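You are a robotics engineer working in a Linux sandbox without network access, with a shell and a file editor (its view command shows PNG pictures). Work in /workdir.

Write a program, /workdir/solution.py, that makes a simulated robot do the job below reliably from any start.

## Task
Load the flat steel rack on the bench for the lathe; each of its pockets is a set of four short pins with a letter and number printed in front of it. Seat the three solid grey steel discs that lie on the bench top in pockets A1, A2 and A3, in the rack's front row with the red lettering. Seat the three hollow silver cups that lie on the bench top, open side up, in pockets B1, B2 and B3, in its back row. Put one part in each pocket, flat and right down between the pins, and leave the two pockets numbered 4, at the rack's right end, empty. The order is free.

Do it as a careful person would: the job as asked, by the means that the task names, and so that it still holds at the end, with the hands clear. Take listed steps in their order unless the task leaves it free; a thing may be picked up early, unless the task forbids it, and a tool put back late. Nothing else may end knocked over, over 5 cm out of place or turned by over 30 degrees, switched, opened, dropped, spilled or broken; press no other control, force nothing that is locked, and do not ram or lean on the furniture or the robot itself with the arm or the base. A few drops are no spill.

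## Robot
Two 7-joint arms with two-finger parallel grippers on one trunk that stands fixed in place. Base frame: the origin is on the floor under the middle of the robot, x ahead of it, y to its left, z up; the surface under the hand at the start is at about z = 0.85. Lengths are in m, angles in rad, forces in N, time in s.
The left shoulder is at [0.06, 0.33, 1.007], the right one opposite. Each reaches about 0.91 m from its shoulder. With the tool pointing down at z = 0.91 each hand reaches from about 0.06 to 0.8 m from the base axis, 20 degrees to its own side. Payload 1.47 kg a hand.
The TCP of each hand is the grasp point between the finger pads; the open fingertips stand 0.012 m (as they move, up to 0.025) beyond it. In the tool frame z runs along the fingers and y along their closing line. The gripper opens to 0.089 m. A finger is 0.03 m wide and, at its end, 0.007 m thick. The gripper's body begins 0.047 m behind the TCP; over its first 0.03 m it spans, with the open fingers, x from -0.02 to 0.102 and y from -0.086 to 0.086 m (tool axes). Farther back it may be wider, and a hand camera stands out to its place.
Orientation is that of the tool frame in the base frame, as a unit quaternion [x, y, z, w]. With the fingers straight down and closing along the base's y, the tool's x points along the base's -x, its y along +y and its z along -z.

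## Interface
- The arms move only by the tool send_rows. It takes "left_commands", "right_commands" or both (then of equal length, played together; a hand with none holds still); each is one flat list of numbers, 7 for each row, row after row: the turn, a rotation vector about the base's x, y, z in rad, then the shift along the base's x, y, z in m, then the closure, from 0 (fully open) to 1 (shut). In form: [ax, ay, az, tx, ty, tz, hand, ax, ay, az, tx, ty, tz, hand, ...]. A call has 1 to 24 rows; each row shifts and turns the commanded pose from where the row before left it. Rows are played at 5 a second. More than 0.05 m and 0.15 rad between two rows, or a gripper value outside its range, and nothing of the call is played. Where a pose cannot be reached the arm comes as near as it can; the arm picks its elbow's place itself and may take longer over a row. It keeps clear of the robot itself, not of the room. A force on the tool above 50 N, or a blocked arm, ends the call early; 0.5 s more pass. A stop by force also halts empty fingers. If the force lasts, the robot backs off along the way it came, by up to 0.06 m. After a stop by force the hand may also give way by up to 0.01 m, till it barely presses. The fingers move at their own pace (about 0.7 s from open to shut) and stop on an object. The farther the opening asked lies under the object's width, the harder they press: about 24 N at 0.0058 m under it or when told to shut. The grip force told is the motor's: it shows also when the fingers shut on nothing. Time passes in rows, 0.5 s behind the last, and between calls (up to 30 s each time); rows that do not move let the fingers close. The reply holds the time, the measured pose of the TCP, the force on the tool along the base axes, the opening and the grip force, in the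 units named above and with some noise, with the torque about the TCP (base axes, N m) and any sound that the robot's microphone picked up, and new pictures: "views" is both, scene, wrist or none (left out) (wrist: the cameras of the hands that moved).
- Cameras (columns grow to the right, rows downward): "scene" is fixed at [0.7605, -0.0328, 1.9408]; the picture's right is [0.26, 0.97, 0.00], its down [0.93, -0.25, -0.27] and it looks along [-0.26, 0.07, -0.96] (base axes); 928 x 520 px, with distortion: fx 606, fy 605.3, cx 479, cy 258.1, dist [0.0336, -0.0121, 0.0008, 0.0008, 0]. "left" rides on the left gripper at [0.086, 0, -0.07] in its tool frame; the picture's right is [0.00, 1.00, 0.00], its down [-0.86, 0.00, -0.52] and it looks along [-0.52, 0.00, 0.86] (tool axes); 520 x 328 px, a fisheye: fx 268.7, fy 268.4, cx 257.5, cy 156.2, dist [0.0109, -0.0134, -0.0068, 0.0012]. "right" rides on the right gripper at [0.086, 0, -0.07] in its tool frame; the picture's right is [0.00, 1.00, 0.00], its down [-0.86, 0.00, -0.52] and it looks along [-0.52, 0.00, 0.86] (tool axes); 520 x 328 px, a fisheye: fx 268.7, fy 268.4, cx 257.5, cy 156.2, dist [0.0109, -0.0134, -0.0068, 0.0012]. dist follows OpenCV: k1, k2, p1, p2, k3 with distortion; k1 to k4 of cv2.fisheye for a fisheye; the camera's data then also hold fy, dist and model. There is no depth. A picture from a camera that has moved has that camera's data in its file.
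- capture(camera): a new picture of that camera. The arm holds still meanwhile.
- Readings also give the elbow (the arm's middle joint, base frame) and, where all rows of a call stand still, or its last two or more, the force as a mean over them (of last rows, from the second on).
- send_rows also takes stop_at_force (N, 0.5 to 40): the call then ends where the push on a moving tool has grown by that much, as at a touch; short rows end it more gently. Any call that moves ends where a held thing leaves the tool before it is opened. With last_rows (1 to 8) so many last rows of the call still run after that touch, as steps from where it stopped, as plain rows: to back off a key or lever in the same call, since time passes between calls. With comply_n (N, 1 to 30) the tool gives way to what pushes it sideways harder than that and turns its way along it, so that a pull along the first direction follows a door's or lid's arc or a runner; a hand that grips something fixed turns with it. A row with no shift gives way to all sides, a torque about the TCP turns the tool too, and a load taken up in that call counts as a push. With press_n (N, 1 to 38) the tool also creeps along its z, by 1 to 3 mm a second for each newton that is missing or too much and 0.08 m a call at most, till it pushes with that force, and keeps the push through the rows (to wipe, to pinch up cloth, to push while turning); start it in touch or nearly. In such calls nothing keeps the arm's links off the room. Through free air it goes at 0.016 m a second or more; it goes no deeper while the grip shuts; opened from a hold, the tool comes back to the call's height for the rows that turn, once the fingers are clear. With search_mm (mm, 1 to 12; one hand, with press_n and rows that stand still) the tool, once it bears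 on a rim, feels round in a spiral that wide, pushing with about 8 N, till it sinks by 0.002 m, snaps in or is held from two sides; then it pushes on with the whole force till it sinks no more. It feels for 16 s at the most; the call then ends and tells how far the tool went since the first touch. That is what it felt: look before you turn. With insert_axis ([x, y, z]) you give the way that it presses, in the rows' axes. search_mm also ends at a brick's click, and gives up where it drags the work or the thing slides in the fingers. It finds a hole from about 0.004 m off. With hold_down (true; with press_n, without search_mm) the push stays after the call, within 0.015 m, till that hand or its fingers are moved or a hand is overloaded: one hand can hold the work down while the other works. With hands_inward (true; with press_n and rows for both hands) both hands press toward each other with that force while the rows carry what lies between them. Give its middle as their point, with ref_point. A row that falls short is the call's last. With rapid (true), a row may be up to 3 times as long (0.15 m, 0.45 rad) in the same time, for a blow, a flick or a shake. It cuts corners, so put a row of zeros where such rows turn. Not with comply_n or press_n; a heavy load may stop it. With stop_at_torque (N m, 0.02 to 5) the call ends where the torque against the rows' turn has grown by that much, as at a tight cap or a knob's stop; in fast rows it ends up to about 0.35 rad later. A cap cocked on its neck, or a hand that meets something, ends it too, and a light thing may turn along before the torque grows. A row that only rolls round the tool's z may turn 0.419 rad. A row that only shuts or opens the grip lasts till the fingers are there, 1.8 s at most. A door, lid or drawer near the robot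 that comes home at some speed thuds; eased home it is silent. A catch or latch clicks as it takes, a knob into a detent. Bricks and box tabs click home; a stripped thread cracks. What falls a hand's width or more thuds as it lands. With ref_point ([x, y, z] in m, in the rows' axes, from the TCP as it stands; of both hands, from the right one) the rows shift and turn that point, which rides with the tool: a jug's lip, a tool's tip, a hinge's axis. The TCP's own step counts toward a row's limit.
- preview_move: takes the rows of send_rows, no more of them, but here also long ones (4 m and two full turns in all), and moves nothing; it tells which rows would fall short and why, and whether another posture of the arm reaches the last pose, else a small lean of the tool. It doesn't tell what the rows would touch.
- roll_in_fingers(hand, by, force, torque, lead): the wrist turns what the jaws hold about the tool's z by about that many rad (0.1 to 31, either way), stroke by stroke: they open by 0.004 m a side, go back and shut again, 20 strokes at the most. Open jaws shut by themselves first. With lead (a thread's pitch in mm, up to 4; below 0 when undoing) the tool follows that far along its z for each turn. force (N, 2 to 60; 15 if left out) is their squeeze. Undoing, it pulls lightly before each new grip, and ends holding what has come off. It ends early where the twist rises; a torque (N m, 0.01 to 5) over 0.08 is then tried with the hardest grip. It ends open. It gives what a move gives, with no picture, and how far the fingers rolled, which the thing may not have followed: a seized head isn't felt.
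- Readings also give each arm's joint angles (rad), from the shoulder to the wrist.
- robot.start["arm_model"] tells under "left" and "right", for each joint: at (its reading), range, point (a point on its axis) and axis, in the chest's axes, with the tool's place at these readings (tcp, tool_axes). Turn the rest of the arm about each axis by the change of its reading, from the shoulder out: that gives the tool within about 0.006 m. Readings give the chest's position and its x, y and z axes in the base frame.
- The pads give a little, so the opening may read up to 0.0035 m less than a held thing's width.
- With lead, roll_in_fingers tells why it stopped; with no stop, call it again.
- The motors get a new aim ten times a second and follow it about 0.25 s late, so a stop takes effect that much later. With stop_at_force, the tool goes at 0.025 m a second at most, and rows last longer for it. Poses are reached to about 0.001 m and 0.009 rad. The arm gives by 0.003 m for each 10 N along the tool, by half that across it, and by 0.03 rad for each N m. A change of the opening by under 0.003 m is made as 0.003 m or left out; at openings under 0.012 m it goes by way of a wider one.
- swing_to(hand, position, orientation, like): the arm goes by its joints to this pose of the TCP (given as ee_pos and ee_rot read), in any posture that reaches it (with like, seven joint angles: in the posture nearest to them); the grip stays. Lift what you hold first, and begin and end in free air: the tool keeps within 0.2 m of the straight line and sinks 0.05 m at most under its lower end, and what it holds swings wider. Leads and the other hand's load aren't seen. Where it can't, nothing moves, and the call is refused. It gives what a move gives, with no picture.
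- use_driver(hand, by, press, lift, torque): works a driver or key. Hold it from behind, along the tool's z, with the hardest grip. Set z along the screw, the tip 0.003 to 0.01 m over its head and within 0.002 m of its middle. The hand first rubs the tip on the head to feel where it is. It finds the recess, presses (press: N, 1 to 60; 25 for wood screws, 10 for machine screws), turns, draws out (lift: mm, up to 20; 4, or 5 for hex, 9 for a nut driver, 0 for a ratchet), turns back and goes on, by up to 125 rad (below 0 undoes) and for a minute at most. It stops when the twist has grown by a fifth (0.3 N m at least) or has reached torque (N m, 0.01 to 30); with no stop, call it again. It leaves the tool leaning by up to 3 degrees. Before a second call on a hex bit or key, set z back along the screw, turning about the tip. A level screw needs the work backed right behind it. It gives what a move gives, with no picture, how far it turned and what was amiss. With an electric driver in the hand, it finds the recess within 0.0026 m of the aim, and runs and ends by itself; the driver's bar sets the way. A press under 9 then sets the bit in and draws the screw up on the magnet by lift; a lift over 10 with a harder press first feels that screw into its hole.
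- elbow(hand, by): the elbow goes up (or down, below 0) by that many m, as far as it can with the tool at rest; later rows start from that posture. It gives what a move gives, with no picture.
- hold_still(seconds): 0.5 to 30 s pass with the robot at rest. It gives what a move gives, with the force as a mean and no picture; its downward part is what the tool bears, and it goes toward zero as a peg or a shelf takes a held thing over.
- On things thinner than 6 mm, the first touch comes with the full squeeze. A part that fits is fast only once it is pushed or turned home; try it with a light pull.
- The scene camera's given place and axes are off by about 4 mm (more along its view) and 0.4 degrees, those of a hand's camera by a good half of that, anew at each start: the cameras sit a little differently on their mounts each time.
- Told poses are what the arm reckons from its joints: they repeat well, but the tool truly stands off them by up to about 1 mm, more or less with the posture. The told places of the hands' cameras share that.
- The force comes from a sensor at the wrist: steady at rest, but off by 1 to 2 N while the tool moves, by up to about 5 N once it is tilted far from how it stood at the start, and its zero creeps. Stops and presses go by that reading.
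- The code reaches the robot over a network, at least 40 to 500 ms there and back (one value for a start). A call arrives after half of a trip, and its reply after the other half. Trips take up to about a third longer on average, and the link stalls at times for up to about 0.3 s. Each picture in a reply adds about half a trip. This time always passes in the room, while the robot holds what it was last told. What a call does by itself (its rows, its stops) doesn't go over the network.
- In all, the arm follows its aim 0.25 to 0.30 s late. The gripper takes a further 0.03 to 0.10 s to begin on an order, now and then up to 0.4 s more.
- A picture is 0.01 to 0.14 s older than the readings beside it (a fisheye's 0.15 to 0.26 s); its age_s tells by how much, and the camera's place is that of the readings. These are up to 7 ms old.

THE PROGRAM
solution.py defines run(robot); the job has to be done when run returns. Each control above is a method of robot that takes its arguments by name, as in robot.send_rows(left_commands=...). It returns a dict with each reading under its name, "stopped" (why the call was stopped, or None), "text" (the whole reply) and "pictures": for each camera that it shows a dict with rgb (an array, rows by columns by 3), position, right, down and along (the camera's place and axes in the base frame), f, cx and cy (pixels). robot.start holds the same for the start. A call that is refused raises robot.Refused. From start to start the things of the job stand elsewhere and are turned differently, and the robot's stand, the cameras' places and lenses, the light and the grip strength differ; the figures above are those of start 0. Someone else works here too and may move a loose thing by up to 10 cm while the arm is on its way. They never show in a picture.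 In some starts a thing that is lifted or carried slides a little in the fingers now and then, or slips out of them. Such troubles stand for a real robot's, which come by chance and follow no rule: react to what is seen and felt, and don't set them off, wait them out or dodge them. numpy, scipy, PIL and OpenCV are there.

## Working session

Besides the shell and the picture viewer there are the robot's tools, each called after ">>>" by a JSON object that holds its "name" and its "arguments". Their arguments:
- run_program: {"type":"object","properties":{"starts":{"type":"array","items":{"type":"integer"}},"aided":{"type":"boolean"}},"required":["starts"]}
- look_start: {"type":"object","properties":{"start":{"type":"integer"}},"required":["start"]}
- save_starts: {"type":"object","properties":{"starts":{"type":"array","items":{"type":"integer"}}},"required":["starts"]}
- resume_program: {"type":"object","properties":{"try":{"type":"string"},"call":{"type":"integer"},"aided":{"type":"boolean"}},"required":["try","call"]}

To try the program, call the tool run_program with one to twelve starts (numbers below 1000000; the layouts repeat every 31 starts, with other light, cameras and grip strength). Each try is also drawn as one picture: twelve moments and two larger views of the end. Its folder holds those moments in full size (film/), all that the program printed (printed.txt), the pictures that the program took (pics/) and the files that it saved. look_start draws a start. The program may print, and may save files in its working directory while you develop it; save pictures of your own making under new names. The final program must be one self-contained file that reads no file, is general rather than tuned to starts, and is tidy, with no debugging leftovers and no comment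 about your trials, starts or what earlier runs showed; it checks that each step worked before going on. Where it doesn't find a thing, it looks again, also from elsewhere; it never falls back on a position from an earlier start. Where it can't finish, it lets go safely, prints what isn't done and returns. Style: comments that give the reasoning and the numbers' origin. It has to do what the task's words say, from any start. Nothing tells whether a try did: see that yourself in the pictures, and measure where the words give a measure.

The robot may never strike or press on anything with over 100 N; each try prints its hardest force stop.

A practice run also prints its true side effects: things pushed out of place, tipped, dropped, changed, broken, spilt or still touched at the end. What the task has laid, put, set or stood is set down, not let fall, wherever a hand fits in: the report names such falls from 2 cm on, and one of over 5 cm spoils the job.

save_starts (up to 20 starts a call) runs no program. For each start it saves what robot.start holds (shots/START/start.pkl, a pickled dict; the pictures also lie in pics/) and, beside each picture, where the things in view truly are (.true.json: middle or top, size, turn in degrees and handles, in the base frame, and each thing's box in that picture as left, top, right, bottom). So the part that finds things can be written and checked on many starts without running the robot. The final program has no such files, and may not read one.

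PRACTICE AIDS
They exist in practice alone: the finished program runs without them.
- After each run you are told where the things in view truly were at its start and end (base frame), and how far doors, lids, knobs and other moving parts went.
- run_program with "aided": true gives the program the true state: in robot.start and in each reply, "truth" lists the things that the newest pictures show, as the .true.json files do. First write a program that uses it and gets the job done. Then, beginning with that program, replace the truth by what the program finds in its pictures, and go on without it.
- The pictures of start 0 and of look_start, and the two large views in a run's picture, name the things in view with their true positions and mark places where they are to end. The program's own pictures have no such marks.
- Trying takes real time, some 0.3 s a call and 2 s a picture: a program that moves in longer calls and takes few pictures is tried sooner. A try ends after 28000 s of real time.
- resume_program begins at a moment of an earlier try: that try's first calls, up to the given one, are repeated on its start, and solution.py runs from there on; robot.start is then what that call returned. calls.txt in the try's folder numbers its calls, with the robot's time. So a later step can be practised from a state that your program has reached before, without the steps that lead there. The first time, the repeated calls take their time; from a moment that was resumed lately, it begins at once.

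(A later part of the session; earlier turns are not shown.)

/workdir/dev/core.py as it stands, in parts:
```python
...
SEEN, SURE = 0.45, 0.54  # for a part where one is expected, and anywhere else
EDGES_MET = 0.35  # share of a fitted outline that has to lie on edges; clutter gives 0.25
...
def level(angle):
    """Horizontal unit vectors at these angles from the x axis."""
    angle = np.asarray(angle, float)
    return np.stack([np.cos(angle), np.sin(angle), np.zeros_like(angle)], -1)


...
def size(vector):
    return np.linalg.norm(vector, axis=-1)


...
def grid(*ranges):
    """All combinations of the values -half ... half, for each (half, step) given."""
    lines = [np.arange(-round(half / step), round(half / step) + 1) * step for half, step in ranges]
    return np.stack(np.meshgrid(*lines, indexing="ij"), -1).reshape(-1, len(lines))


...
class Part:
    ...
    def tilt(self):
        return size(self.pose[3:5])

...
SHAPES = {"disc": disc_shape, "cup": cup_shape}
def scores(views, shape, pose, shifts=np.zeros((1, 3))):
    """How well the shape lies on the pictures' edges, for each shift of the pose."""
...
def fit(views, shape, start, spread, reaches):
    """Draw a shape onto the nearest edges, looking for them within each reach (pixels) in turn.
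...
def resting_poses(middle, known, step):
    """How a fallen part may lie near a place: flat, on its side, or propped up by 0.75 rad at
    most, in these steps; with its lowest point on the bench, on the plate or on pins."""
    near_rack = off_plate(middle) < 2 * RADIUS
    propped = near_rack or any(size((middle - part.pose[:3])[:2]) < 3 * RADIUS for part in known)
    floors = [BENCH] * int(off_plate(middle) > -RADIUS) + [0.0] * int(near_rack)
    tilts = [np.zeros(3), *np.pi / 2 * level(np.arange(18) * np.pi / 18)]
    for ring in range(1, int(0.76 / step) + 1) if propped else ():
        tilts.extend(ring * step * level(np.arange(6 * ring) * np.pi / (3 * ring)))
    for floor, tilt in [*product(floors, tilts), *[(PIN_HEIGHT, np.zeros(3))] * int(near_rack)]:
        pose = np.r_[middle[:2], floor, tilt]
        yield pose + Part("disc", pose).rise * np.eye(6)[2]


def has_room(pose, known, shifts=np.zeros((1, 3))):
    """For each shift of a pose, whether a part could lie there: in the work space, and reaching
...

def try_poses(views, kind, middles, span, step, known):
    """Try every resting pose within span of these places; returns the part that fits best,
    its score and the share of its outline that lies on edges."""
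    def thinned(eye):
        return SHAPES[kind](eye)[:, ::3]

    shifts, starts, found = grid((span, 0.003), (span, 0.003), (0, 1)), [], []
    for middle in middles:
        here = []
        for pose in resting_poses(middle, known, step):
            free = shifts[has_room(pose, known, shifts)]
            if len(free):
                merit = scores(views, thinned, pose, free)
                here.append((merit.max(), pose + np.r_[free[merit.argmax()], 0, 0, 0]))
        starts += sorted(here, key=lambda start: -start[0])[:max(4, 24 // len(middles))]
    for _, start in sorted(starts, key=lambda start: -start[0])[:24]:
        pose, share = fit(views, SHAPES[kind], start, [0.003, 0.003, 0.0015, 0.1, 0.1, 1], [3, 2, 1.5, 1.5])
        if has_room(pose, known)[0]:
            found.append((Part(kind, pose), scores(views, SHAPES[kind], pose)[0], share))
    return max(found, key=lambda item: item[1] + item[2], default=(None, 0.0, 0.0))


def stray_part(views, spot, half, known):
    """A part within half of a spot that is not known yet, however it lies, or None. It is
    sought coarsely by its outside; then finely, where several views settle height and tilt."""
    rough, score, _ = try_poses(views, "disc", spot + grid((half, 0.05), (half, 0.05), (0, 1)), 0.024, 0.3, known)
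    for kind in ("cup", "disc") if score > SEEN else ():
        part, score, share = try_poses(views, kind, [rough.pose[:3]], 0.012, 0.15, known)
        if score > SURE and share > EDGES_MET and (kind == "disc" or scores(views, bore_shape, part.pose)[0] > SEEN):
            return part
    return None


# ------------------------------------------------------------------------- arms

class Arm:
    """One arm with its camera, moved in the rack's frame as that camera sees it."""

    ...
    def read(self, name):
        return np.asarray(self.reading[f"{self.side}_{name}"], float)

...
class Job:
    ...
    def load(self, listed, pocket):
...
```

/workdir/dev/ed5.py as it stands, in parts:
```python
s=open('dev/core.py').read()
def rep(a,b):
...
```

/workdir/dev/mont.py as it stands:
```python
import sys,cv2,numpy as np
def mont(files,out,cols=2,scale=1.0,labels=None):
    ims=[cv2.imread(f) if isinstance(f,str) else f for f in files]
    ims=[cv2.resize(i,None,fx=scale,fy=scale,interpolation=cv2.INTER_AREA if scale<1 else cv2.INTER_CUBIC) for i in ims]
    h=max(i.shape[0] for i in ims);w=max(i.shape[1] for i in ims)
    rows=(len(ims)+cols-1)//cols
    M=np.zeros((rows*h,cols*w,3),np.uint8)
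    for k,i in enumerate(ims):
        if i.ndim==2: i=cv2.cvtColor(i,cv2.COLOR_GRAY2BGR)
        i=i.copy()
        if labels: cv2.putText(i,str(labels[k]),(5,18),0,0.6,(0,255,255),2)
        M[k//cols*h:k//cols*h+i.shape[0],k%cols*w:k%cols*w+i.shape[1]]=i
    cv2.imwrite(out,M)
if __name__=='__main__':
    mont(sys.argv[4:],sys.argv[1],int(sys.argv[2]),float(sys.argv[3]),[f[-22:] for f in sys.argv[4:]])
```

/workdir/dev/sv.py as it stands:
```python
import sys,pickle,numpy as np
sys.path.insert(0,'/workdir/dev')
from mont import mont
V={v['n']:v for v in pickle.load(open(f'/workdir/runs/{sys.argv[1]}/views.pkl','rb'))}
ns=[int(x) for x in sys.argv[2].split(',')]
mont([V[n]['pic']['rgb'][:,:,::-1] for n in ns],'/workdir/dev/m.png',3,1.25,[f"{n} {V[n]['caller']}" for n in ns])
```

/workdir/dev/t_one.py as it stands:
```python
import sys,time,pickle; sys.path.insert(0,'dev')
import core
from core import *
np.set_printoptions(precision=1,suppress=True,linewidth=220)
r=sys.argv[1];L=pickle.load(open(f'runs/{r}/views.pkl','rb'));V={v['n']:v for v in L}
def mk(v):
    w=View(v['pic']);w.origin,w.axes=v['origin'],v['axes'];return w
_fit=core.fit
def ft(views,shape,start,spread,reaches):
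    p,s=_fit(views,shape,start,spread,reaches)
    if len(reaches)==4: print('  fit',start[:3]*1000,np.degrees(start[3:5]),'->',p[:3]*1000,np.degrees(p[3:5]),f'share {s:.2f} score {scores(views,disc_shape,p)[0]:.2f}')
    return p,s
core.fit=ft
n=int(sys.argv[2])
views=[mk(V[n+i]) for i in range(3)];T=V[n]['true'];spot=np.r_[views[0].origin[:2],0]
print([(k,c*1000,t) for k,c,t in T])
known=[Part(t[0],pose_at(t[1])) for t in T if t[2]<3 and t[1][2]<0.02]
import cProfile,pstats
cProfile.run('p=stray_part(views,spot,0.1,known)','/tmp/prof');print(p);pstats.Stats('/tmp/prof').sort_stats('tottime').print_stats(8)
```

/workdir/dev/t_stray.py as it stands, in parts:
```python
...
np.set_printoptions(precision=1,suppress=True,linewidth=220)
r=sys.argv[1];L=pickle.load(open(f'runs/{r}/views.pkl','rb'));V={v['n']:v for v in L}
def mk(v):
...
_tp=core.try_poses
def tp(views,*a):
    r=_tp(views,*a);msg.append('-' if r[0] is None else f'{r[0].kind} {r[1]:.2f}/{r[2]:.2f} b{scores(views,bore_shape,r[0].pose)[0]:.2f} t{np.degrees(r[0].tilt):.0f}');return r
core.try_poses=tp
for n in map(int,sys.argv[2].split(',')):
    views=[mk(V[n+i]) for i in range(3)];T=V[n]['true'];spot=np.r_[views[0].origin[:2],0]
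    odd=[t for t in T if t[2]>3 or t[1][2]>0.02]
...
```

```bash
cd /workdir; for r in 010_start6 010_start9; do echo $r; grep -E "next_move|DROP|SETBACK|stray_part|read_end|plan_grip|search|!!|free_spot|REFUSED" runs/$r/log.txt | cut -c1-260; done
```

```text
010_start6
[0 0.0] search_rack [  510.2  -656.6   865.5    -0.      0.  -2352.1] (3.4s)
[7 18.4] search_rack [  510.2  -656.6   865.6    -0.      0.  -2351.9] (5.7s)
[7 18.4] next_move =========== cup [  19.8 -165.     1.5] t[0. 0.] <cup err [0.3 0.2 0.5] tilt 0> -> B3 (0.0s)
[14 36.4] plan_grip heading -0.00 z [  0.   34.3 -93.9] offset [ 0. -5. 15.] (0.4s)
[20 43.4] SETBACK load the cup is no longer where it was seen
[20 43.4] next_move =========== cup [  20.5 -166.     1.5] t[0. 0.] <cup err [78.  22.6  0.5] tilt 0> -> B3 (0.0s)
[24 48.4] next_move =========== cup [ -57.3 -188.9    1.7] t[0. 0.] <cup err [ 0.2 -0.3  0.7] tilt 0> -> B3 (0.0s)
[27 51.4] plan_grip heading 0.50 z [-16.4  30.1 -93.9] offset [ 2.4 -4.4 15. ] (0.4s)
[43 70.0]    rows right 5  [0.3662, -0.5635, 0.9224] q [-0.5 -0.5 -0.1  2.7 -0.2  0.5  0.2] F [0.7, 0.6, 0.0] 0.0 19.2 !!['stopped in row 5 (right hand): the held thing left the tool; the commanded pose is now the measured one']
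[50 77.1] SETBACK load the right hand was stopped in row 5 (right hand): the held thing left the tool; the commanded pose is now the measured one
[50 77.1] next_move =========== cup [ -13.1 -172.2    1.6] t[0. 0.] <cup err [-0.1  0.1  0.6] tilt 0> -> B3 (0.0s)
[53 79.9] plan_grip heading -0.50 z [ 16.4  30.1 -93.9] offset [-2.4 -4.4 15. ] (0.4s)
[66 96.6]    rows right 4  [0.3581, -0.5776, 0.9223] q [-0.6 -0.4 -0.1  2.7 -0.2  0.5  0.2] F [0.8, 0.1, 0.2] 0.012 3.8 !!['stopped in row 4 (right hand): the held thing left the tool; the commanded pose is now the measured one']
[73 103.7] SETBACK load the right hand was stopped in row 4 (right hand): the held thing left the tool; the commanded pose is now the measured one
[73 103.7] next_move =========== cup [   9.9 -166.6    1.5] t[0. 0.] <cup err [ 0.9 -0.6  0.5] tilt 0> -> B3 (0.0s)
[76 106.5] plan_grip heading -0.50 z [ 16.4  30.1 -93.9] offset [-2.4 -4.4 15. ] (0.4s)
[90 125.3] DROP at -0.10899813081913214
[103 137.7] stray_part disc [  49.8 -139.2   17.2] t[-60.9  64.6] <cup err [ 0.5  0.7 -0.8] tilt 90> (21.5s)
[108 166.8] read_end cup [  49.8 -139.2   17.2] t[ 62.6 -66.4] <cup err [ 0.5  0.7 -0.8] tilt 90> (0.1s)
[108 166.8] SETBACK load test drop
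[108 166.8] next_move =========== cup [  49.8 -139.2   17.2] t[ 62.6 -66.4] <cup err [ 0.5  0.7 -0.8] tilt 90> -> B3 (0.0s)
[117 175.5] stray_part disc [  50.2 -139.4   17.3] t[-65.4  60.4] <cup err [ 1.   0.4 -0.7] tilt 90> (13.1s)
[122 196.2] read_end cup [  50.2 -139.4   17.3] t[ 66.8 -61.7] <cup err [ 1.   0.4 -0.7] tilt 90> (0.1s)
[122 196.2] plan_grip heading -0.75 z [ 59.9  64.8 -47.1] offset [-6.6 -7.1  5.2] (0.0s)
[135 212.2] free_spot [  20. -190.  -12.] (0.0s)
[145 229.0] SETBACK load the cup lay on its side and has to be laid flat first
[145 229.0] next_move =========== cup [-138.6 -166.1    1.8] t[0. 0.] <cup err [ 1.6 -0.8  0.8] tilt 0> -> B2 (0.0s)
[148 232.3] plan_grip heading -0.00 z [  0.   34.3 -93.9] offset [ 0. -5. 15.] (0.2s)
[162 250.0] DROP at -0.043561279316058216
[175 262.1] stray_part cup [-56.  -50.2  12.9] t[ 2.6 -0.8] <cup err [ 0.2 -0.2 -0.1] tilt 0> (21.3s)
[175 262.1] SETBACK load test drop
[175 262.1] next_move =========== cup [-56.  -50.2  12.9] t[ 2.6 -0.8] <cup err [ 0.2 -0.2 -0.1] tilt 0> -> B2 (0.0s)
[184 291.4] stray_part cup [-55.9 -50.4  12.9] t[ 1.6 -0.1] <cup err [ 0.2 -0.4 -0.1] tilt 0> (21.0s)
[184 291.4] plan_grip heading -0.00 z [  0.   34.3 -93.9] offset [ 0. -5. 15.] (0.4s)
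[199 331.8] DROP at -0.10567575661336143
[212 343.6] stray_part cup [ -48.9 -126.3    8.9] t[15.8 -0.3] <cup err [0.2 0.1 0.9] tilt 14> (18.3s)
[212 343.6] SETBACK load test drop
[212 343.6] next_move =========== cup [ -48.9 -126.3    8.9] t[15.8 -0.3] <cup err [0.2 0.1 0.9] tilt 14> -> B2 (0.0s)
[221 369.7] stray_part cup [ -48.3 -126.9    6.8] t[12.3  0.3] <cup err [ 0.7 -0.6 -1.2] tilt 14> (15.9s)
[221 369.7] plan_grip heading -0.00 z [ -0.5  53.5 -84.5] offset [ 0.1 -8.1 13.6] (0.4s)
[245 416.8]    rows right 13 {'stop_at_force': 6.0} [0.577, -0.6409, 0.89] q [-0.8  0.3  0.3  1.9 -0.3  0.6  0.5] F [1.2, 0.2, -0.7] 0.0592 24.9 !!["stopped in row 11 (right hand): the force on the tool changed by as much as was asked; the commanded pose now l
[251 422.4] next_move =========== cup [-300.4 -164.7    1.5] t[-0.  0.] <cup err [-0.3  0.5  0.5] tilt 0> -> B1 (0.0s)
[256 428.9] plan_grip heading -0.00 z [  0.   34.3 -93.9] offset [ 0. -5. 15.] (0.4s)
[277 462.5]    rows right 13 {'stop_at_force': 6.0} [0.6545, -0.5616, 0.8917] q [-0.8  0.5  0.5  1.8 -0.6  0.7  0.9] F [1.6, -0.4, -1.0] 0.0601 25.0 !!["stopped in row 10 (right hand): the force on the tool changed by as much as was asked; the commanded pose n
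[283 469.6] next_move =========== cup [  20.  -190.1    1.8] t[0. 0.] <cup err [-1.   0.6  0.8] tilt 0> -> B3 (0.0s)
[288 475.8] plan_grip heading -0.50 z [ 16.4  30.1 -93.9] offset [-2.4 -4.4 15. ] (0.4s)
[309 505.4]    rows right 13 {'stop_at_force': 6.0} [0.4999, -0.7187, 0.8906] q [-0.9  0.3  0.2  2.1 -0.1  0.5  0.2] F [1.1, -0.1, -1.2] 0.0596 24.9 !!["stopped in row 11 (right hand): the force on the tool changed by as much as was asked; the commanded pose n
[315 511.2] next_move =========== disc [  -0.3 -355.8    1.5] t[ 0. -0.] <disc err [-1.5  0.4 -0.5] tilt 0> -> A3 (0.0s)
[320 517.9] plan_grip heading -1.30 z [ 33.    9.2 -93.9] offset [-4.8 -1.3 15. ] (0.4s)
[347 551.2]    rows right 13 {'stop_at_force': 6.0} [0.4294, -0.6481, 0.8935] q [-1.2 -0.   0.5  2.4 -0.   0.4  0.1] F [1.4, 1.0, -2.0] 0.0601 24.5 !!["stopped in row 11 (right hand): the force on the tool changed by as much as was asked; the commanded pose no
[353 556.3] next_move =========== disc [-143.1 -354.     1.5] t[0. 0.] <disc err [-1.4  0.8 -0.5] tilt 0> -> A2 (0.0s)
[358 562.7] plan_grip heading -0.10 z [  3.4  34.1 -93.9] offset [-0.5 -5.  15. ] (0.4s)
[382 592.7]    rows right 13 {'stop_at_force': 6.0} [0.5059, -0.5697, 0.8915] q [-2.3 -0.2  1.8  2.3  0.2  0.4  0.2] F [1.5, -0.2, -5.9] 0.0601 25.1 !!["stopped in row 9 (right hand): the force on the tool changed by as much as was asked; the commanded pose no
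[388 598.7] next_move =========== disc [-266.9 -306.6    1.6] t[0. 0.] <disc err [-0.7 -1.3 -0.4] tilt 0> -> A1 (0.0s)
[393 605.5] plan_grip heading -0.00 z [  0.   34.3 -93.9] offset [ 0. -5. 15.] (0.4s)
[420 637.5]    rows right 13 {'stop_at_force': 6.0} [0.5822, -0.4899, 0.8911] q [-2.1 -0.6  1.8  2.1  0.7  0.7  0.1] F [1.4, 0.2, -4.3] 0.0596 25.0 !!["stopped in row 10 (right hand): the force on the tool changed by as much as was asked; the commanded pose no
010_start9
[0 0.0] search_rack [  721.1  -199.9   862.1    -0.      0.  -1569.9] (4.1s)
[8 23.9] search_rack [  721.2  -199.8   862.2    -0.      0.  -1570.3] (3.0s)
[8 23.9] next_move =========== cup [  20.6 -166.5    1.5] t[-0. -0.] <cup err [ 0.6 -1.5  0.5] tilt 0> -> B3 (0.0s)
[15 38.9] plan_grip heading -0.00 z [  0.   34.3 -93.9] offset [ 0. -5. 15.] (0.3s)
[21 45.6] SETBACK load the cup is no longer where it was seen
[21 45.6] next_move =========== cup [  19.9 -165.3    1.7] t[0. 0.] <cup err [33.9 59.7  0.7] tilt 0> -> B3 (0.0s)
[25 49.1] next_move =========== cup [-140.  -166.9    1.5] t[-0. -0.] <cup err [-0.  -1.9  0.5] tilt 0> -> B2 (0.0s)
[28 52.3] plan_grip heading -0.00 z [  0.   34.3 -93.9] offset [ 0. -5. 15.] (0.4s)
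[42 70.5] DROP at -0.11043964158558386
[55 83.0] stray_part cup [ -65.6 -127.1    6.4] t[12.   0.8] <cup err [ 0.4 -0.1 -1.6] tilt 14> (18.0s)
[55 83.0] SETBACK load test drop
[55 83.0] next_move =========== cup [ -65.6 -127.1    6.4] t[12.   0.8] <cup err [ 0.4 -0.1 -1.6] tilt 14> -> B2 (0.0s)
[64 108.7] stray_part cup [ -65.4 -126.8    6.9] t[13.   0.5] <cup err [ 0.6  0.2 -1.1] tilt 14> (11.2s)
[64 108.7] plan_grip heading -0.00 z [ -0.7  54.6 -83.8] offset [ 0.1 -8.2 13.5] (0.2s)
[79 138.6] DROP at -0.026032453869057476
[92 151.1] stray_part cup [-56.9 -45.5  21.8] t[14.  12.7] <cup err [ 0.1  0.5 -1.2] tilt 19> (19.7s)
[92 151.1] SETBACK load test drop
[92 151.1] next_move =========== cup [-56.9 -45.5  21.8] t[14.  12.7] <cup err [ 0.1  0.5 -1.2] tilt 19> -> B2 (0.0s)
[101 178.3] stray_part cup [-56.6 -45.7  21.3] t[14. 12.] <cup err [ 0.4  0.3 -1.7] tilt 19> (16.9s)
[101 178.3] plan_grip heading -0.12 z [-18.4  55.8 -80.9] offset [  5.  -10.8  22.5] (0.2s)
[119 220.8]    rows right 13 {'stop_at_force': 6.0} [0.7596, -0.1455, 0.8999] q [ 0.2  0.7  0.1  1.4 -0.2  0.7  0.4] F [0.0, 0.3, -1.1] 0.06 27.4 !!["stopped in row 10 (right hand): the force on the tool changed by as much as was asked; the commanded pose now 
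[125 226.2] next_move =========== cup [-300.6 -167.     1.5] t[-0.  0.] <cup err [-0.6 -2.   0.5] tilt 0> -> B1 (0.0s)
[130 232.6] plan_grip heading -0.00 z [  0.   34.3 -93.9] offset [ 0. -5. 15.] (0.4s)
[144 251.4] DROP at -0.043561279316058216
[157 264.8] stray_part cup [-164.   -47.8   13.1] t[-0.5  0.1] <cup err [-0.   0.2  0.1] tilt 0> (19.6s)
[157 264.8] SETBACK load test drop
[157 264.8] next_move =========== cup [-164.   -47.8   13.1] t[-0.5  0.1] <cup err [-0.   0.2  0.1] tilt 0> -> B1 (0.0s)
[166 292.0] stray_part cup [-164.   -47.7   12.9] t[1.4 0. ] <cup err [ 0.   0.3 -0.1] tilt 0> (19.5s)
[166 292.0] plan_grip heading -0.00 z [  0.   34.3 -93.9] offset [ 0. -5. 15.] (0.3s)
[181 330.1] DROP at -0.10567575661336143
[194 341.7] stray_part None (19.9s)
[194 341.7] SETBACK load test drop
[228 426.4] stray_part None (8.9s)
[237 443.3] stray_part None (6.8s)
[246 458.4] stray_part None (8.7s)
[255 477.1] stray_part None (17.8s)
[264 504.8] stray_part None (13.3s)
[274 528.5] stray_part None (11.7s)
[283 547.9] stray_part None (8.3s)
[292 567.1] stray_part None (15.2s)
[302 592.6] stray_part disc [-158.4 -149.    17.4] t[89.8 14.7] <cup err [-0.4  0.  -0.6] tilt 90> (15.6s)
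[307 614.5] read_end cup [-158.4 -149.    17.4] t[89.8 14.7] <cup err [-0.4  0.  -0.6] tilt 90> (0.2s)
[307 614.5] search ended (121.7s)
[307 614.5] next_move =========== cup [ -14.1 -224.7    1.7] t[0. 0.] <cup err [-0.1  0.3  0.7] tilt 0> -> B3 (0.0s)
[311 619.8] plan_grip heading -0.50 z [ 16.4  30.1 -93.9] offset [-2.4 -4.4 15. ] (0.4s)
[325 641.0] DROP at -0.03715416895436817
[338 653.1] stray_part cup [ 51.6 -45.5  21.5] t[13.8 13.1] <cup err [ 0.6 -0.5 -1.5] tilt 20> (14.7s)
[338 653.1] SETBACK load test drop
[338 653.1] next_move =========== cup [ 51.6 -45.5  21.5] t[13.8 13.1] <cup err [ 0.6 -0.5 -1.5] tilt 20> -> B3 (0.0s)
[347 675.4] stray_part cup [ 51.8 -45.4  21.2] t[14.  12.4] <cup err [ 0.8 -0.4 -1.8] tilt 20> (14.3s)
[347 675.4] plan_grip heading -1.57 z [ 13.5  25.7 -95.7] offset [-1.7 -4.1 15.2] (0.4s)
[365 725.4]    rows right 13 {'stop_at_force': 6.0} [0.7597, -0.2544, 0.8885] q [ 0.   0.6  0.1  1.5 -0.2  0.6  0.2] F [-0.2, 0.7, -1.4] 0.06 27.8 !!["stopped in row 12 (right hand): the force on the tool changed by as much as was asked; the commanded pose now
[371 732.0] next_move =========== cup [-158.4 -149.    17.4] t[89.8 14.7] <cup err [-0.4  0.  -0.6] tilt 90> -> B1 (0.0s)
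[382 743.7] stray_part disc [-158.3 -149.    17.5] t[89.7 14.3] <cup err [-0.3  0.  -0.5] tilt 90> (19.2s)
[387 768.4] read_end cup [-158.3 -149.    17.5] t[89.7 14.3] <cup err [-0.3  0.  -0.5] tilt 90> (0.2s)
[387 768.4] plan_grip heading 0.16 z [-13.9  87.1 -47.1] offset [ 1.5 -9.6  5.2] (0.0s)
[400 784.6] free_spot [-200. -250.  -12.] (0.0s)
[402 787.6]    rows right 10  [0.5128, -0.0233, 0.9245] q [ 0.2  0.1  0.5  2.2 -0.6  0.5  1. ] F [-0.1, 0.6, -0.1] 0.0 20.3 !!['stopped in row 5 (right hand): the held thing left the tool; the commanded pose is now the measured one']
[404 790.6] SETBACK load the right hand was stopped in row 5 (right hand): the held thing left the tool; the commanded pose is now the measured one
[404 790.6] next_move =========== cup [-177.9 -198.    50.2] t[56.   5.7] <cup err [-19.9 -49.   32.2] tilt 90> -> B1 (0.0s)
[408 793.6] next_move =========== cup [-175.9 -145.7    1.6] t[0. 0.] <cup err [ 0.1 -0.7  0.6] tilt 0> -> B1 (0.0s)
[411 796.3] plan_grip heading -0.00 z [  0.   34.3 -93.9] offset [ 0. -5. 15.] (0.4s)
[432 824.0]    rows right 13 {'stop_at_force': 6.0} [0.7609, -0.035, 0.8909] q [ 0.2  0.9  0.3  1.  -0.5  0.9  0.7] F [0.5, 0.9, -1.4] 0.0592 28.5 !!["stopped in row 11 (right hand): the force on the tool changed by as much as was asked; the commanded pose now
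[438 829.8] next_move =========== disc [ 168.  -206.2    2.2] t[0. 0.] <disc err [-0.   0.8  0.2] tilt 0> -> A2 (0.0s)
[443 836.5] plan_grip heading -0.00 z [  0.   34.3 -93.9] offset [ 0. -5. 15.] (0.3s)
[470 867.6]    rows right 13 {'stop_at_force': 6.0} [0.6574, -0.1451, 0.8914] q [ 0.1  0.4  0.2  1.9 -0.4  0.6  0.6] F [0.2, 0.5, -3.4] 0.06 27.4 !!["stopped in row 12 (right hand): the force on the tool changed by as much as was asked; the commanded pose now 
[476 872.7] next_move =========== disc [ 305.3 -241.5    2.2] t[0. 0.] <disc err [ 0.3 -1.5  0.2] tilt 0> -> A3 (0.0s)
[481 879.4] plan_grip heading -0.00 z [  0.   34.3 -93.9] offset [ 0. -5. 15.] (0.4s)
[502 907.9]    rows right 13 {'stop_at_force': 6.0} [0.6581, -0.2551, 0.8918] q [ 0.1  0.3  0.   2.  -0.1  0.5  0.2] F [-0.1, 0.8, -3.1] 0.0595 27.9 !!["stopped in row 12 (right hand): the force on the tool changed by as much as was asked; the commanded pose n
[508 913.1] next_move =========== disc [-433.2 -247.5    2. ] t[0. 0.] <disc err [ 0.8 -0.5  0. ] tilt 0> -> A1 (0.0s)
[513 920.0] plan_grip heading -0.00 z [  0.   34.3 -93.9] offset [ 0. -5. 15.] (0.3s)
    self.load(*self.next_move(kind))
```

```bash
cd /workdir; export OMP_NUM_THREADS=1 OPENBLAS_NUM_THREADS=1; grep -v "   rows" runs/010_start9/log.txt | awk -F'[][ ]' '$2>=181 && $2<=200' | cut -c1-200; python3 - <<'EOF'
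import pickle,numpy as np
np.set_printoptions(precision=1,suppress=True)
L=pickle.load(open('runs/010_start9/views.pkl','rb'))
for v in L:
    odd=[(t[0],t[1]*1000,t[2]) for t in v['true'] if t[2]>60]
    if odd: print(v['n'],v['origin']*1000,odd)
EOF
```

```text
[181 330.1] DROP at -0.10567575661336143
[188 336.5] look #44 right [-163.9 -137.9  130.2] (0.1s)
[188 336.5] flat_parts none (0.3s)
[191 339.2] look #45 right [-214.1 -162.5  129.7] (0.1s)
[194 341.7] look #46 right [-114.1 -162.4  130.6] (0.1s)
[194 341.7] stray_part None (19.9s)
[194 341.7] SETBACK load test drop
[199 369.7] parts_in_scene disc [ 168.3 -207.8    1.5] t[-0. -0.] <disc err [ 0.3 -0.8 -0.5] tilt 0>; disc [ 304.7 -240.4    1.5] t[ 0. -0.] <disc err [-0.3 -0.4 -0.5] tilt 0>; cup [-53.3  49.3   1.5]
44 [-164.3  -81.9  225.7] [('cup', array([-158., -149.,   18.]), 90)]
45 [-213.8 -106.1  225.4] [('cup', array([-158., -149.,   18.]), 90)]
46 [-114.6 -106.6  226.4] [('cup', array([-158., -149.,   18.]), 90)]
48 [ 168.  -206.8  226.1] [('cup', array([-158., -149.,   18.]), 90)]
49 [ 304.1 -238.5  225.5] [('cup', array([-158., -149.,   18.]), 90)]
50 [-60.9 -47.8 227.2] [('cup', array([-158., -149.,   18.]), 90)]
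51 [-432.3 -245.7  227.3] [('cup', array([-158., -149.,   18.]), 90)]
52 [ 360.9 -159.3  226.9] [('cup', array([-158., -149.,   18.]), 90)]
53 [ 310.7 -183.6  225.2] [('cup', array([-158., -149.,   18.]), 90)]
54 [ 409.6 -183.7  225.8] [('cup', array([-158., -149.,   18.]), 90)]
55 [ 359.8 -289.4  225.7] [('cup', array([-158., -149.,   18.]), 90)]
56 [ 311.5 -313.9  225.3] [('cup', array([-158., -149.,   18.]), 90)]
57 [ 409.2 -314.3  225.7] [('cup', array([-158., -149.,   18.]), 90)]
58 [ 179.5 -288.9  226.1] [('cup', array([-158., -149.,   18.]), 90)]
59 [ 130.4 -313.5  225. ] [('cup', array([-158., -149.,   18.]), 90)]
60 [ 229.4 -314.4  225.8] [('cup', array([-158., -149.,   18.]), 90)]
61 [ 180.3 -159.4  226.1] [('cup', array([-158., -149.,   18.]), 90)]
62 [ 129.2 -183.4  225.2] [('cup', array([-158., -149.,   18.]), 90)]
63 [ 230.  -184.   226.1] [('cup', array([-158., -149.,   18.]), 90)]
64 [110.   11.4 225.8] [('cup', array([-158., -149.,   18.]), 90)]
65 [ 59.4 -13.  224.5] [('cup', array([-158., -149.,   18.]), 90)]
66 [160.1 -13.8 225.6] [('cup', array([-158., -149.,   18.]), 90)]
67 [   0.6 -158.3  225.7] [('cup', array([-158., -149.,   18.]), 90)]
68 [ -50.4 -184.3  225.4] [('cup', array([-158., -149.,   18.]), 90)]
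69 [  49.  -184.3  226. ] [('cup', array([-158., -149.,   18.]), 90)]
70 [   0.4 -288.4  225.4] [('cup', array([-158., -149.,   18.]), 90)]
71 [ -50.4 -314.3  226.2] [('cup', array([-158., -149.,   18.]), 90)]
72 [  49.4 -313.5  225.2] [('cup', array([-158., -149.,   18.]), 90)]
73 [-108.6   11.4  227.2] [('cup', array([-158., -149.,   18.]), 90)]
74 [-159.8  -13.8  225.6] [('cup', array([-158., -149.,   18.]), 90)]
75 [-61.9 -13.6 225. ] [('cup', array([-158., -149.,   18.]), 90)]
76 [-179.  -159.   225.5] [('cup', array([-158., -149.,   18.]), 90)]
77 [-230.3 -184.   225.7] [('cup', array([-158., -149.,   18.]), 90)]
78 [-130.2 -182.8  225.5] [('cup', array([-158., -149.,   18.]), 90)]
79 [-174.7  -52.   139.9] [('cup', array([-158., -149.,   18.]), 90)]
80 [ -14.4 -222.   225.9] [('cup', array([-158., -149.,   18.]), 90)]
81 [   9.6 -180.3  153.2] [('cup', array([-158., -149.,   18.]), 90)]
82 [  10.7 -181.   154.5] [('cup', array([-158., -149.,   18.]), 90)]
83 [  10.3 -180.5  111.9] [('cup', array([-158., -149.,   18.]), 90)]
84 [ 54.9 -13.6 227.5] [('cup', array([-158., -149.,   18.]), 90)]
85 [  5.3 -38.6 225.7] [('cup', array([-158., -149.,   18.]), 90)]
86 [104.3 -37.6 225.7] [('cup', array([-158., -149.,   18.]), 90)]
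87 [ 52.3 -44.  225.5] [('cup', array([-158., -149.,   18.]), 90)]
88 [  1.1 -70.7 226.1] [('cup', array([-158., -149.,   18.]), 90)]
89 [101.8 -69.2 225.8] [('cup', array([-158., -149.,   18.]), 90)]
90 [134.4 -77.5 154.8] [('cup', array([-158., -149.,   18.]), 90)]
91 [132.3 -77.4 156.1] [('cup', array([-158., -149.,   18.]), 90)]
92 [123.3 -68.1 116.5] [('cup', array([-158., -149.,   18.]), 90)]
93 [ 55.1  98.5 154.6] [('cup', array([-158., -149.,   18.]), 90)]
94 [ 54.   98.1 123.8] [('cup', array([-158., -149.,   18.]), 90)]
95 [ 54.2  98.8 165.6] [('cup', array([-158., -149.,   18.]), 90)]
96 [-158.8 -147.6  225.6] [('cup', array([-158., -149.,   18.]), 90)]
97 [-208.3 -173.1  226. ] [('cup', array([-158., -149.,   18.]), 90)]
98 [-108.3 -172.8  224.8] [('cup', array([-158., -149.,   18.]), 90)]
99 [-173.9  -51.7  140.2] [('cup', array([-158., -149.,   18.]), 90)]
100 [-153.6 -180.2  172.7] [('cup', array([-158., -149.,   18.]), 90)]
101 [-153.2 -178.3  173.6] [('cup', array([-158., -149.,   18.]), 90)]
102 [-153.2 -179.1  132.3] [('cup', array([-158., -149.,   18.]), 90)]
```

```bash
cd /workdir; export OMP_NUM_THREADS=1 OPENBLAS_NUM_THREADS=1; python3 dev/sv.py 010_start9 44,45,46; python3 dev/t_stray.py 010_start9 44,76,96; sed -i 's/known=\[Part(t\[0\],pose_at(t\[1\])) for t in T if t\[2\]<3 and t\[1\]\[2\]<0.02\]/known=[Part(t[0],pose_at(t[1])) for t in T if t[2]<3 and t[1][2]<0.02]/' dev/t_one.py; python3 dev/t_one.py 010_start9 44 | head -30 | cut -c1-150
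```

```text
44 17s want cup [  6.3 -67.1  18. ] 90 got disc [-0.1 -0.5 -0.7] [88.2 15.9] | disc 0.64/0.48 b0.00 t90 ; cup 0.63/0.55 b0.00 t90 ; disc 0.64/0.48 b0.00 t90
76 17s want cup [21. 10. 18.] 90 got disc [-0.4 -0.  -0.5] [89.9 14.8] | disc 0.53/0.39 b0.00 t91 ; cup 0.61/0.52 b0.00 t90 ; disc 0.61/0.51 b0.00 t91
96 14s want cup [ 0.8 -1.4 18. ] 90 got None | disc 0.43/0.36 b0.00 t91
[('cup', array([-158., -149.,   18.]), 90), ('cup', array([-55.,  51.,  13.]), 0), ('cup', array([ -14., -225.,    1.]), 0), ('disc', array([-434., -2
  fit [-158.3 -149.9   18. ] [88.6 15.6] -> [-158.1 -149.5   17.4] [88.1 15.9] share 0.48 score 0.64
  fit [-179.3  -90.9   30. ] [90.  0.] -> [-180.   -91.4   30. ] [90.4 -0.4] share 0.34 score 0.33
  fit [-46.3 -90.9  18. ] [90.  0.] -> [-47.  -91.1  18. ] [90.9 -0.4] share 0.32 score 0.29
  fit [-99.3 -90.9  18. ] [90.  0.] -> [-100.1  -91.1   18. ] [90.3 -0.6] share 0.27 score 0.46
  fit [-167.3 -116.9   30. ] [90.  0.] -> [-166.7 -117.6   30.1] [90.1 -0.8] share 0.36 score 0.43
  fit [-146.3  -90.9   18. ] [90.  0.] -> [-146.5  -91.1   18. ] [90.4  0.6] share 0.26 score 0.38
  fit [-93.3 -90.9  30. ] [90.  0.] -> [-94.4 -91.1  29.9] [90.6 -0.3] share 0.29 score 0.30
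  fit [ -76.3 -116.9   30. ] [90.  0.] -> [ -76.6 -117.4   30. ] [90.2 -1. ] share 0.31 score 0.35
  fit [-161.3 -119.9   18. ] [90.  0.] -> [-161.4 -119.2   18. ] [89.9  1.5] share 0.17 score 0.37
  fit [-40.3 -90.9  18. ] [-88.6  15.6] -> [-40.1 -91.5  18.1] [-89.6  17.2] share 0.19 score 0.41
  fit [ -79.3 -116.9   18. ] [90.  0.] -> [ -79.3 -117.1   18. ] [91.  -0.9] share 0.27 score 0.34
  fit [ -96.3 -116.9   30. ] [90.  0.] -> [ -96.2 -117.5   30.1] [89.8 -1.2] share 0.28 score 0.33
  fit [-190.3  -90.9   18. ] [90.  0.] -> [-191.2  -91.4   18. ] [90.1 -0.4] share 0.28 score 0.43
  fit [-58.3 -90.9  30. ] [90.  0.] -> [-58.5 -91.3  30. ] [90.5 -0.6] share 0.33 score 0.26
  fit [-102.3 -116.9   18. ] [90.  0.] -> [-102. -118.   18.] [88.4 -0.6] share 0.30 score 0.35
  fit [-193.3  -90.9   30. ] [90.  0.] -> [-193.3  -91.5   30. ] [90.  -0.3] share 0.30 score 0.39
  fit [-288.3 -113.9   30. ] [90.  0.] -> [-288.  -113.6   29.9] [90.6 -0.4] share 0.24 score 0.26
  fit [-152.3 -119.9   18. ] [-88.6  15.6] -> [-152.6 -120.3   18. ] [-89.7  15.8] share 0.16 score 0.35
  fit [-43.3 -90.9  30. ] [-88.6  15.6] -> [-43.8 -91.3  29.9] [-88.8  17.1] share 0.16 score 0.36
  fit [-188.3  -93.9   18. ] [88.6 15.6] -> [-187.8  -93.6   18. ] [89.3 14.5] share 0.17 score 0.27
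  fit [-193.3 -116.9   18. ] [90.  0.] -> [-193.  -117.5   18.1] [89.9 -0.4] share 0.24 score 0.27
  fit [-126.3  -90.9   30. ] [-88.6  15.6] -> [-127.   -91.4   30. ] [-89.   15.4] share 0.18 score 0.38
  fit [-205.3  -78.9   10.2] [-8.6 14.9] -> [-205.3  -79.1   10.3] [-10.5  14.8] share 0.18 score 0.35
  fit [-126.3  -90.9   18. ] [-88.6  15.6] -> [-126.5  -91.4   18. ] [-90.1  16.1] share 0.16 score 0.37
  fit [-158.1 -149.5   18. ] [88.6 15.6] -> [-157.9 -149.1   17.4] [88.5 15. ] share 0.55 score 0.62
  fit [-158.1 -146.5   30. ] [88.6 15.6] -> [-157.6 -146.8   29.9] [87.7 14.8] share 0.23 score 0.36
  fit [-161.1 -149.5   13.7] [-24.2  -8.8] -> [-161.6 -149.9   13.6] [-25.2  -8.4] share 0.14 score 0.29
  fit [-158.1 -146.5   22.2] [ -8.6 -14.9] -> [-158.3 -146.8   22.3] [-10.4 -14.6] share 0.12 score 0.26
  fit [-158.1 -146.5   22.2] [-14.9  -8.6] -> [-158.3 -146.    22.1] [-15.1  -9.3] share 0.13 score 0.27Exception ignored on flushing sys.stdout:
BrokenPipeError: [Errno 32] Broken pipe
```

View /workdir/dev/m.png

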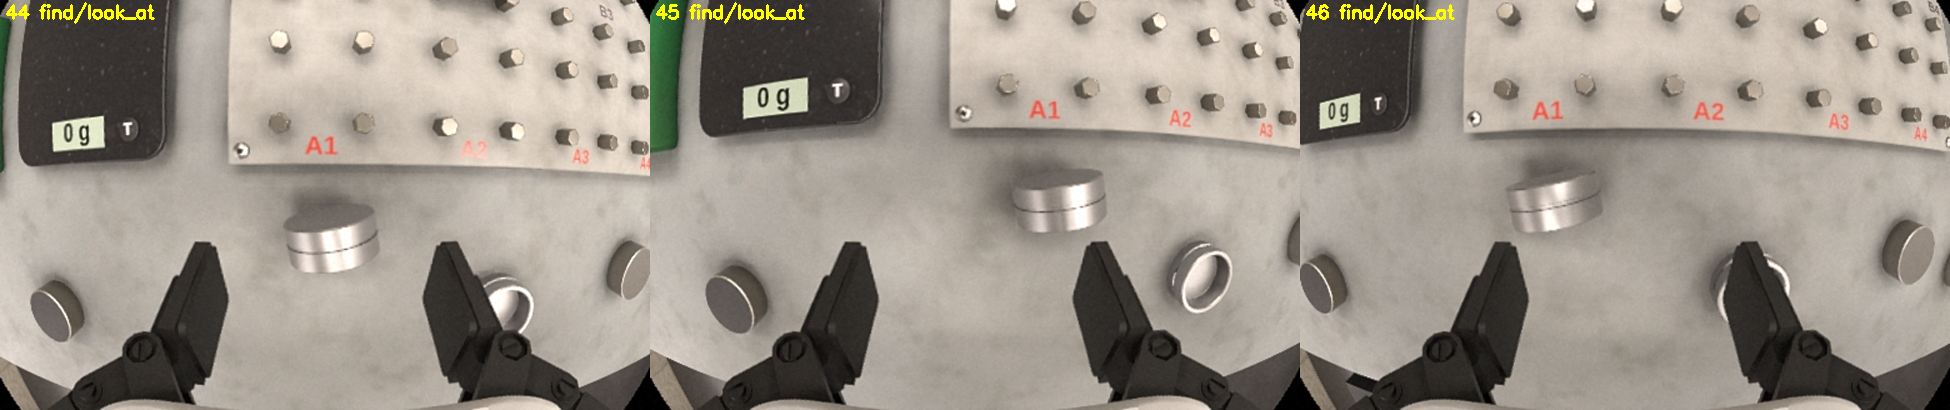

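```bash
cd /workdir; export OMP_NUM_THREADS=1 OPENBLAS_NUM_THREADS=1; cat > dev/ed6.py <<'EOF'
s=open('dev/core.py').read()
def rep(a,b):
    global s
    assert s.count(a)==1,(s.count(a),a)
    s=s.replace(a,b)
def between(a,b,new):
    global s
    i=s.index(a); j=s.index(b,i)
    s=s[:i]+new+s[j:]
rep("*np.pi / 2 * level(np.arange(18) * np.pi / 18)]","*np.pi / 2 * level(np.arange(0, np.pi, 0.4 * step))]")
between('def try_poses(','# ------------------------------------------------------------------------- arms','''def try_poses(views, kind, middles, span, step, known):
    """Try every resting pose within span of these places. Returns the best, best first, each as
    (part, score, share of its outline that lies on edges)."""
    def thinned(eye):
        return SHAPES[kind](eye)[:, ::3]

    shifts, starts, found = grid((span, 0.003), (span, 0.003), (0, 1)), [], []
    for middle in middles:
        here = []
        for pose in resting_poses(middle, known, step):
            free = shifts[has_room(pose, known, shifts)]
            if len(free):
                merit = scores(views, thinned, pose, free)
                here.append((merit.max(), pose + np.r_[free[merit.argmax()], 0, 0, 0]))
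        starts += sorted(here, key=lambda start: -start[0])[:max(4, 24 // len(middles))]
    for _, start in sorted(starts, key=lambda start: -start[0])[:24]:
        pose, share = fit(views, SHAPES[kind], start, [0.003, 0.003, 0.0015, 0.1, 0.1, 1], [3, 2, 1.5, 1.5])
        if has_room(pose, known)[0]:
            found.append((Part(kind, pose), scores(views, SHAPES[kind], pose)[0], share))
    return sorted(found, key=lambda item: -item[1] - item[2])


def stray_part(views, spot, half, known):
    """A part within half of a spot that is not known yet, however it lies, or None. It is
    sought coarsely by its outside; then finely, where several views settle height and tilt."""
    places = []
    for rough, _, _ in try_poses(views, "disc", spot + grid((half, 0.05), (half, 0.05), (0, 1)), 0.024, 0.3, known):
        if all(size(rough.pose[:2] - place[:2]) > 0.012 for place in places):
            places.append(rough.pose[:3])
    for place, kind in product(places[:3], ("cup", "disc")):
        for part, score, share in try_poses(views, kind, [place], 0.012, 0.15, known)[:1]:
            if score > SURE and share > EDGES_MET and (kind == "disc" or scores(views, bore_shape, part.pose)[0] > SEEN):
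                return part
    return None


''')
open('dev/core.py','w').write(s)
EOF
python3 dev/ed6.py; python3 - <<'EOF'
s=open('/workdir/dev/t_stray.py').read()
s=s.replace("r=_tp(views,*a);msg.append('-' if r[0] is None else","R=_tp(views,*a);r=R[0] if R else [None];msg.append('-' if r[0] is None else").replace(";return r\n",";return R\n")
s=s.replace("spot=np.r_[views[0].origin[:2],0]","spot=np.r_[views[0].origin[:2]+rng.uniform(-.003,.003,2),0]").replace("r=sys.argv[1];","rng=np.random.default_rng();r=sys.argv[1];")
open('/workdir/dev/t_stray.py','w').write(s)
EOF
(python3 dev/t_stray.py 010_start9 44,44,44,76,76,96,96,96,52,61,64,67,73 > dev/o1.txt &  python3 dev/t_stray.py 008_start1 4,23,29,29; python3 dev/t_stray.py 007_start1 11,11,24,41,50,53; wait); cat dev/o1.txt
```

```text
4 23s want None got None | disc 0.53/0.21 b0.39 t1 ; cup 0.50/0.25 b0.51 t1 ; disc 0.53/0.21 b0.39 t1 ; cup 0.26/0.24 b0.32 t92 ; disc 0.28/0.32 b0.03 t17 ; cup 0.21/0.28 b0.24 t90 ; disc 0.28/0.27 b0.06 t9
23 19s want None got None | disc 0.54/0.23 b0.49 t2 ; cup 0.51/0.24 b0.51 t0 ; disc 0.52/0.23 b0.50 t2 ; cup 0.27/0.21 b0.38 t91 ; disc 0.30/0.26 b0.03 t18 ; cup 0.22/0.26 b0.24 t90 ; disc 0.23/0.35 b0.01 t25
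29 13s want cup [13.6 10.  18. ] 90 got disc [-0.7  0.1 -0.5] [91.6  7.5] | disc 0.65/0.60 b0.00 t92 ; cup 0.64/0.59 b0.00 t91 ; disc 0.66/0.61 b0.00 t92
29 18s want cup [14.5 12.  18. ] 90 got disc [-0.7  0.1 -0.6] [91.6  7.4] | disc 0.66/0.60 b0.00 t92 ; cup 0.64/0.59 b0.00 t91 ; disc 0.66/0.61 b0.00 t92
11 17s want cup [-32.5 -74.   18. ] 90 got disc [-0.4 -0.9 -0.9] [89.6  8.4] | disc 0.65/0.48 b0.00 t90 ; cup 0.64/0.52 b0.00 t90 ; disc 0.65/0.48 b0.00 t90
11 15s want cup [-36.6 -73.4  18. ] 90 got disc [-0.3 -1.  -1. ] [89.5  7.4] | disc 0.65/0.48 b0.00 t90 ; cup 0.64/0.52 b0.00 t90 ; disc 0.66/0.48 b0.00 t90
24 17s want cup [ -0.8 -19.4  23. ] 19 got cup [-0.4 -0.5 -1.2] [ 14.5 -11.4] | disc 0.69/0.48 b0.71 t17 ; cup 0.72/0.51 b0.71 t18
41 34s want None got None | disc 0.55/0.26 b0.40 t1 ; cup 0.51/0.25 b0.52 t1 ; disc 0.54/0.25 b0.40 t1 ; cup 0.29/0.29 b0.23 t91 ; disc 0.22/0.32 b0.25 t91 ; cup 0.31/0.30 b0.26 t92 ; disc 0.22/0.33 b0.05 t16
50 18s want cup [ 1.1 -0.6 26. ] 27 got cup [ 0.2  0.5 -0.7] [27.6 -0.8] | disc 0.67/0.45 b0.63 t15 ; cup 0.77/0.58 b0.78 t28
53 20s want None got None | disc 0.41/0.17 b0.34 t1 ; cup 0.39/0.14 b0.41 t1 ; disc 0.39/0.17 b0.31 t1 ; cup 0.27/0.20 b0.27 t88 ; disc 0.32/0.28 b0.08 t17 ; cup 0.36/0.16 b0.38 t1 ; disc 0.31/0.18 b0.00 t89
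44 24s want cup [  6.9 -66.8  18. ] 90 got None | disc 0.46/0.31 b0.00 t90 ; cup 0.43/0.31 b0.00 t90 ; disc 0.43/0.32 b0.00 t90 ; cup 0.43/0.31 b0.00 t93 ; disc 0.42/0.34 b0.00 t90 ; cup 0.40/0.35 b0.00 t90 ; disc 0.33/0.43 b0.00 t91
44 19s want cup [  3.6 -68.3  18. ] 90 got None | disc 0.43/0.36 b0.00 t90 ; cup 0.38/0.34 b0.00 t90 ; disc 0.43/0.35 b0.00 t90 ; cup 0.36/0.28 b0.00 t90 ; disc 0.37/0.30 b0.00 t90 ; cup 0.32/0.33 b0.00 t89 ; disc 0.32/0.43 b0.00 t91
44 20s want cup [  6.9 -65.3  18. ] 90 got None | disc 0.43/0.36 b0.00 t90 ; cup 0.47/0.31 b0.00 t90 ; disc 0.43/0.35 b0.00 t90 ; cup 0.30/0.43 b0.00 t89 ; disc 0.47/0.28 b0.00 t90 ; cup 0.32/0.34 b0.00 t91 ; disc 0.41/0.35 b0.00 t90
76 13s want cup [21.4  7.6 18. ] 90 got disc [-0.6 -0.7 -0.2] [88.3 18. ] | disc 0.45/0.34 b0.00 t91 ; cup 0.54/0.44 b0.00 t89 ; disc 0.54/0.43 b0.00 t90
76 13s want cup [20.5 11.8 18. ] 90 got disc [-0.4 -0.  -0.4] [89.9 14.8] | disc 0.60/0.51 b0.00 t91 ; cup 0.60/0.54 b0.00 t90 ; disc 0.60/0.51 b0.00 t91
96 26s want cup [-1.7 -1.6 18. ] 90 got None | disc 0.44/0.30 b0.00 t91 ; cup 0.46/0.35 b0.00 t91 ; disc 0.49/0.39 b0.00 t91 ; cup 0.39/0.20 b0.00 t93 ; disc 0.38/0.22 b0.00 t93 ; cup 0.60/0.52 b0.00 t90 ; disc 0.49/0.40 b0.00 t91
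96 24s want cup [-1.  -3.8 18. ] 90 got disc [-0.3  0.  -0.5] [89.7 14.3] | disc 0.61/0.48 b0.00 t91 ; cup 0.61/0.53 b0.00 t90 ; disc 0.61/0.55 b0.00 t91
96 16s want cup [ 1.5 -0.7 18. ] 90 got disc [-0.3  0.  -0.5] [89.7 14.5] | disc 0.61/0.47 b0.00 t91 ; cup 0.60/0.53 b0.00 t90 ; disc 0.61/0.56 b0.00 t91
52 14s want None got None | disc 0.45/0.17 b0.34 t0 ; cup 0.39/0.18 b0.43 t5 ; disc 0.45/0.18 b0.34 t0 ; cup 0.23/0.22 b0.23 t43 ; disc 0.40/0.21 b0.13 t25 ; cup 0.20/0.19 b0.14 t17 ; disc 0.27/0.22 b0.12 t8
61 25s want None got None | disc 0.28/0.32 b0.02 t2 ; cup 0.26/0.24 b0.27 t92 ; disc 0.30/0.31 b0.01 t8 ; cup 0.24/0.20 b0.34 t91 ; disc 0.28/0.25 b0.08 t34 ; cup 0.24/0.23 b0.25 t90 ; disc 0.24/0.30 b0.02 t24
64 22s want None got None | disc 0.23/0.13 b0.16 t36 ; cup 0.36/0.13 b0.10 t43 ; disc 0.35/0.14 b0.11 t44 ; cup 0.20/0.17 b0.00 t90 ; disc 0.19/0.17 b0.00 t90 ; cup 0.19/0.15 b0.00 t89 ; disc 0.19/0.15 b0.00 t89
67 27s want None got None | disc 0.30/0.23 b-0.00 t18 ; cup 0.26/0.18 b0.27 t91 ; disc 0.30/0.23 b0.02 t17 ; cup 0.20/0.23 b0.00 t89 ; disc 0.25/0.27 b0.07 t16 ; cup 0.25/0.18 b0.27 t90 ; disc 0.28/0.25 b0.03 t18
73 22s want None got None | disc 0.23/0.16 b0.00 t87 ; cup 0.22/0.17 b0.00 t88 ; disc 0.23/0.15 b0.00 t87 ; cup 0.23/0.18 b0.00 t91 ; disc 0.22/0.17 b0.00 t90 ; cup 0.17/0.15 b0.08 t44 ; disc 0.20/0.13 b0.04 t34
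```

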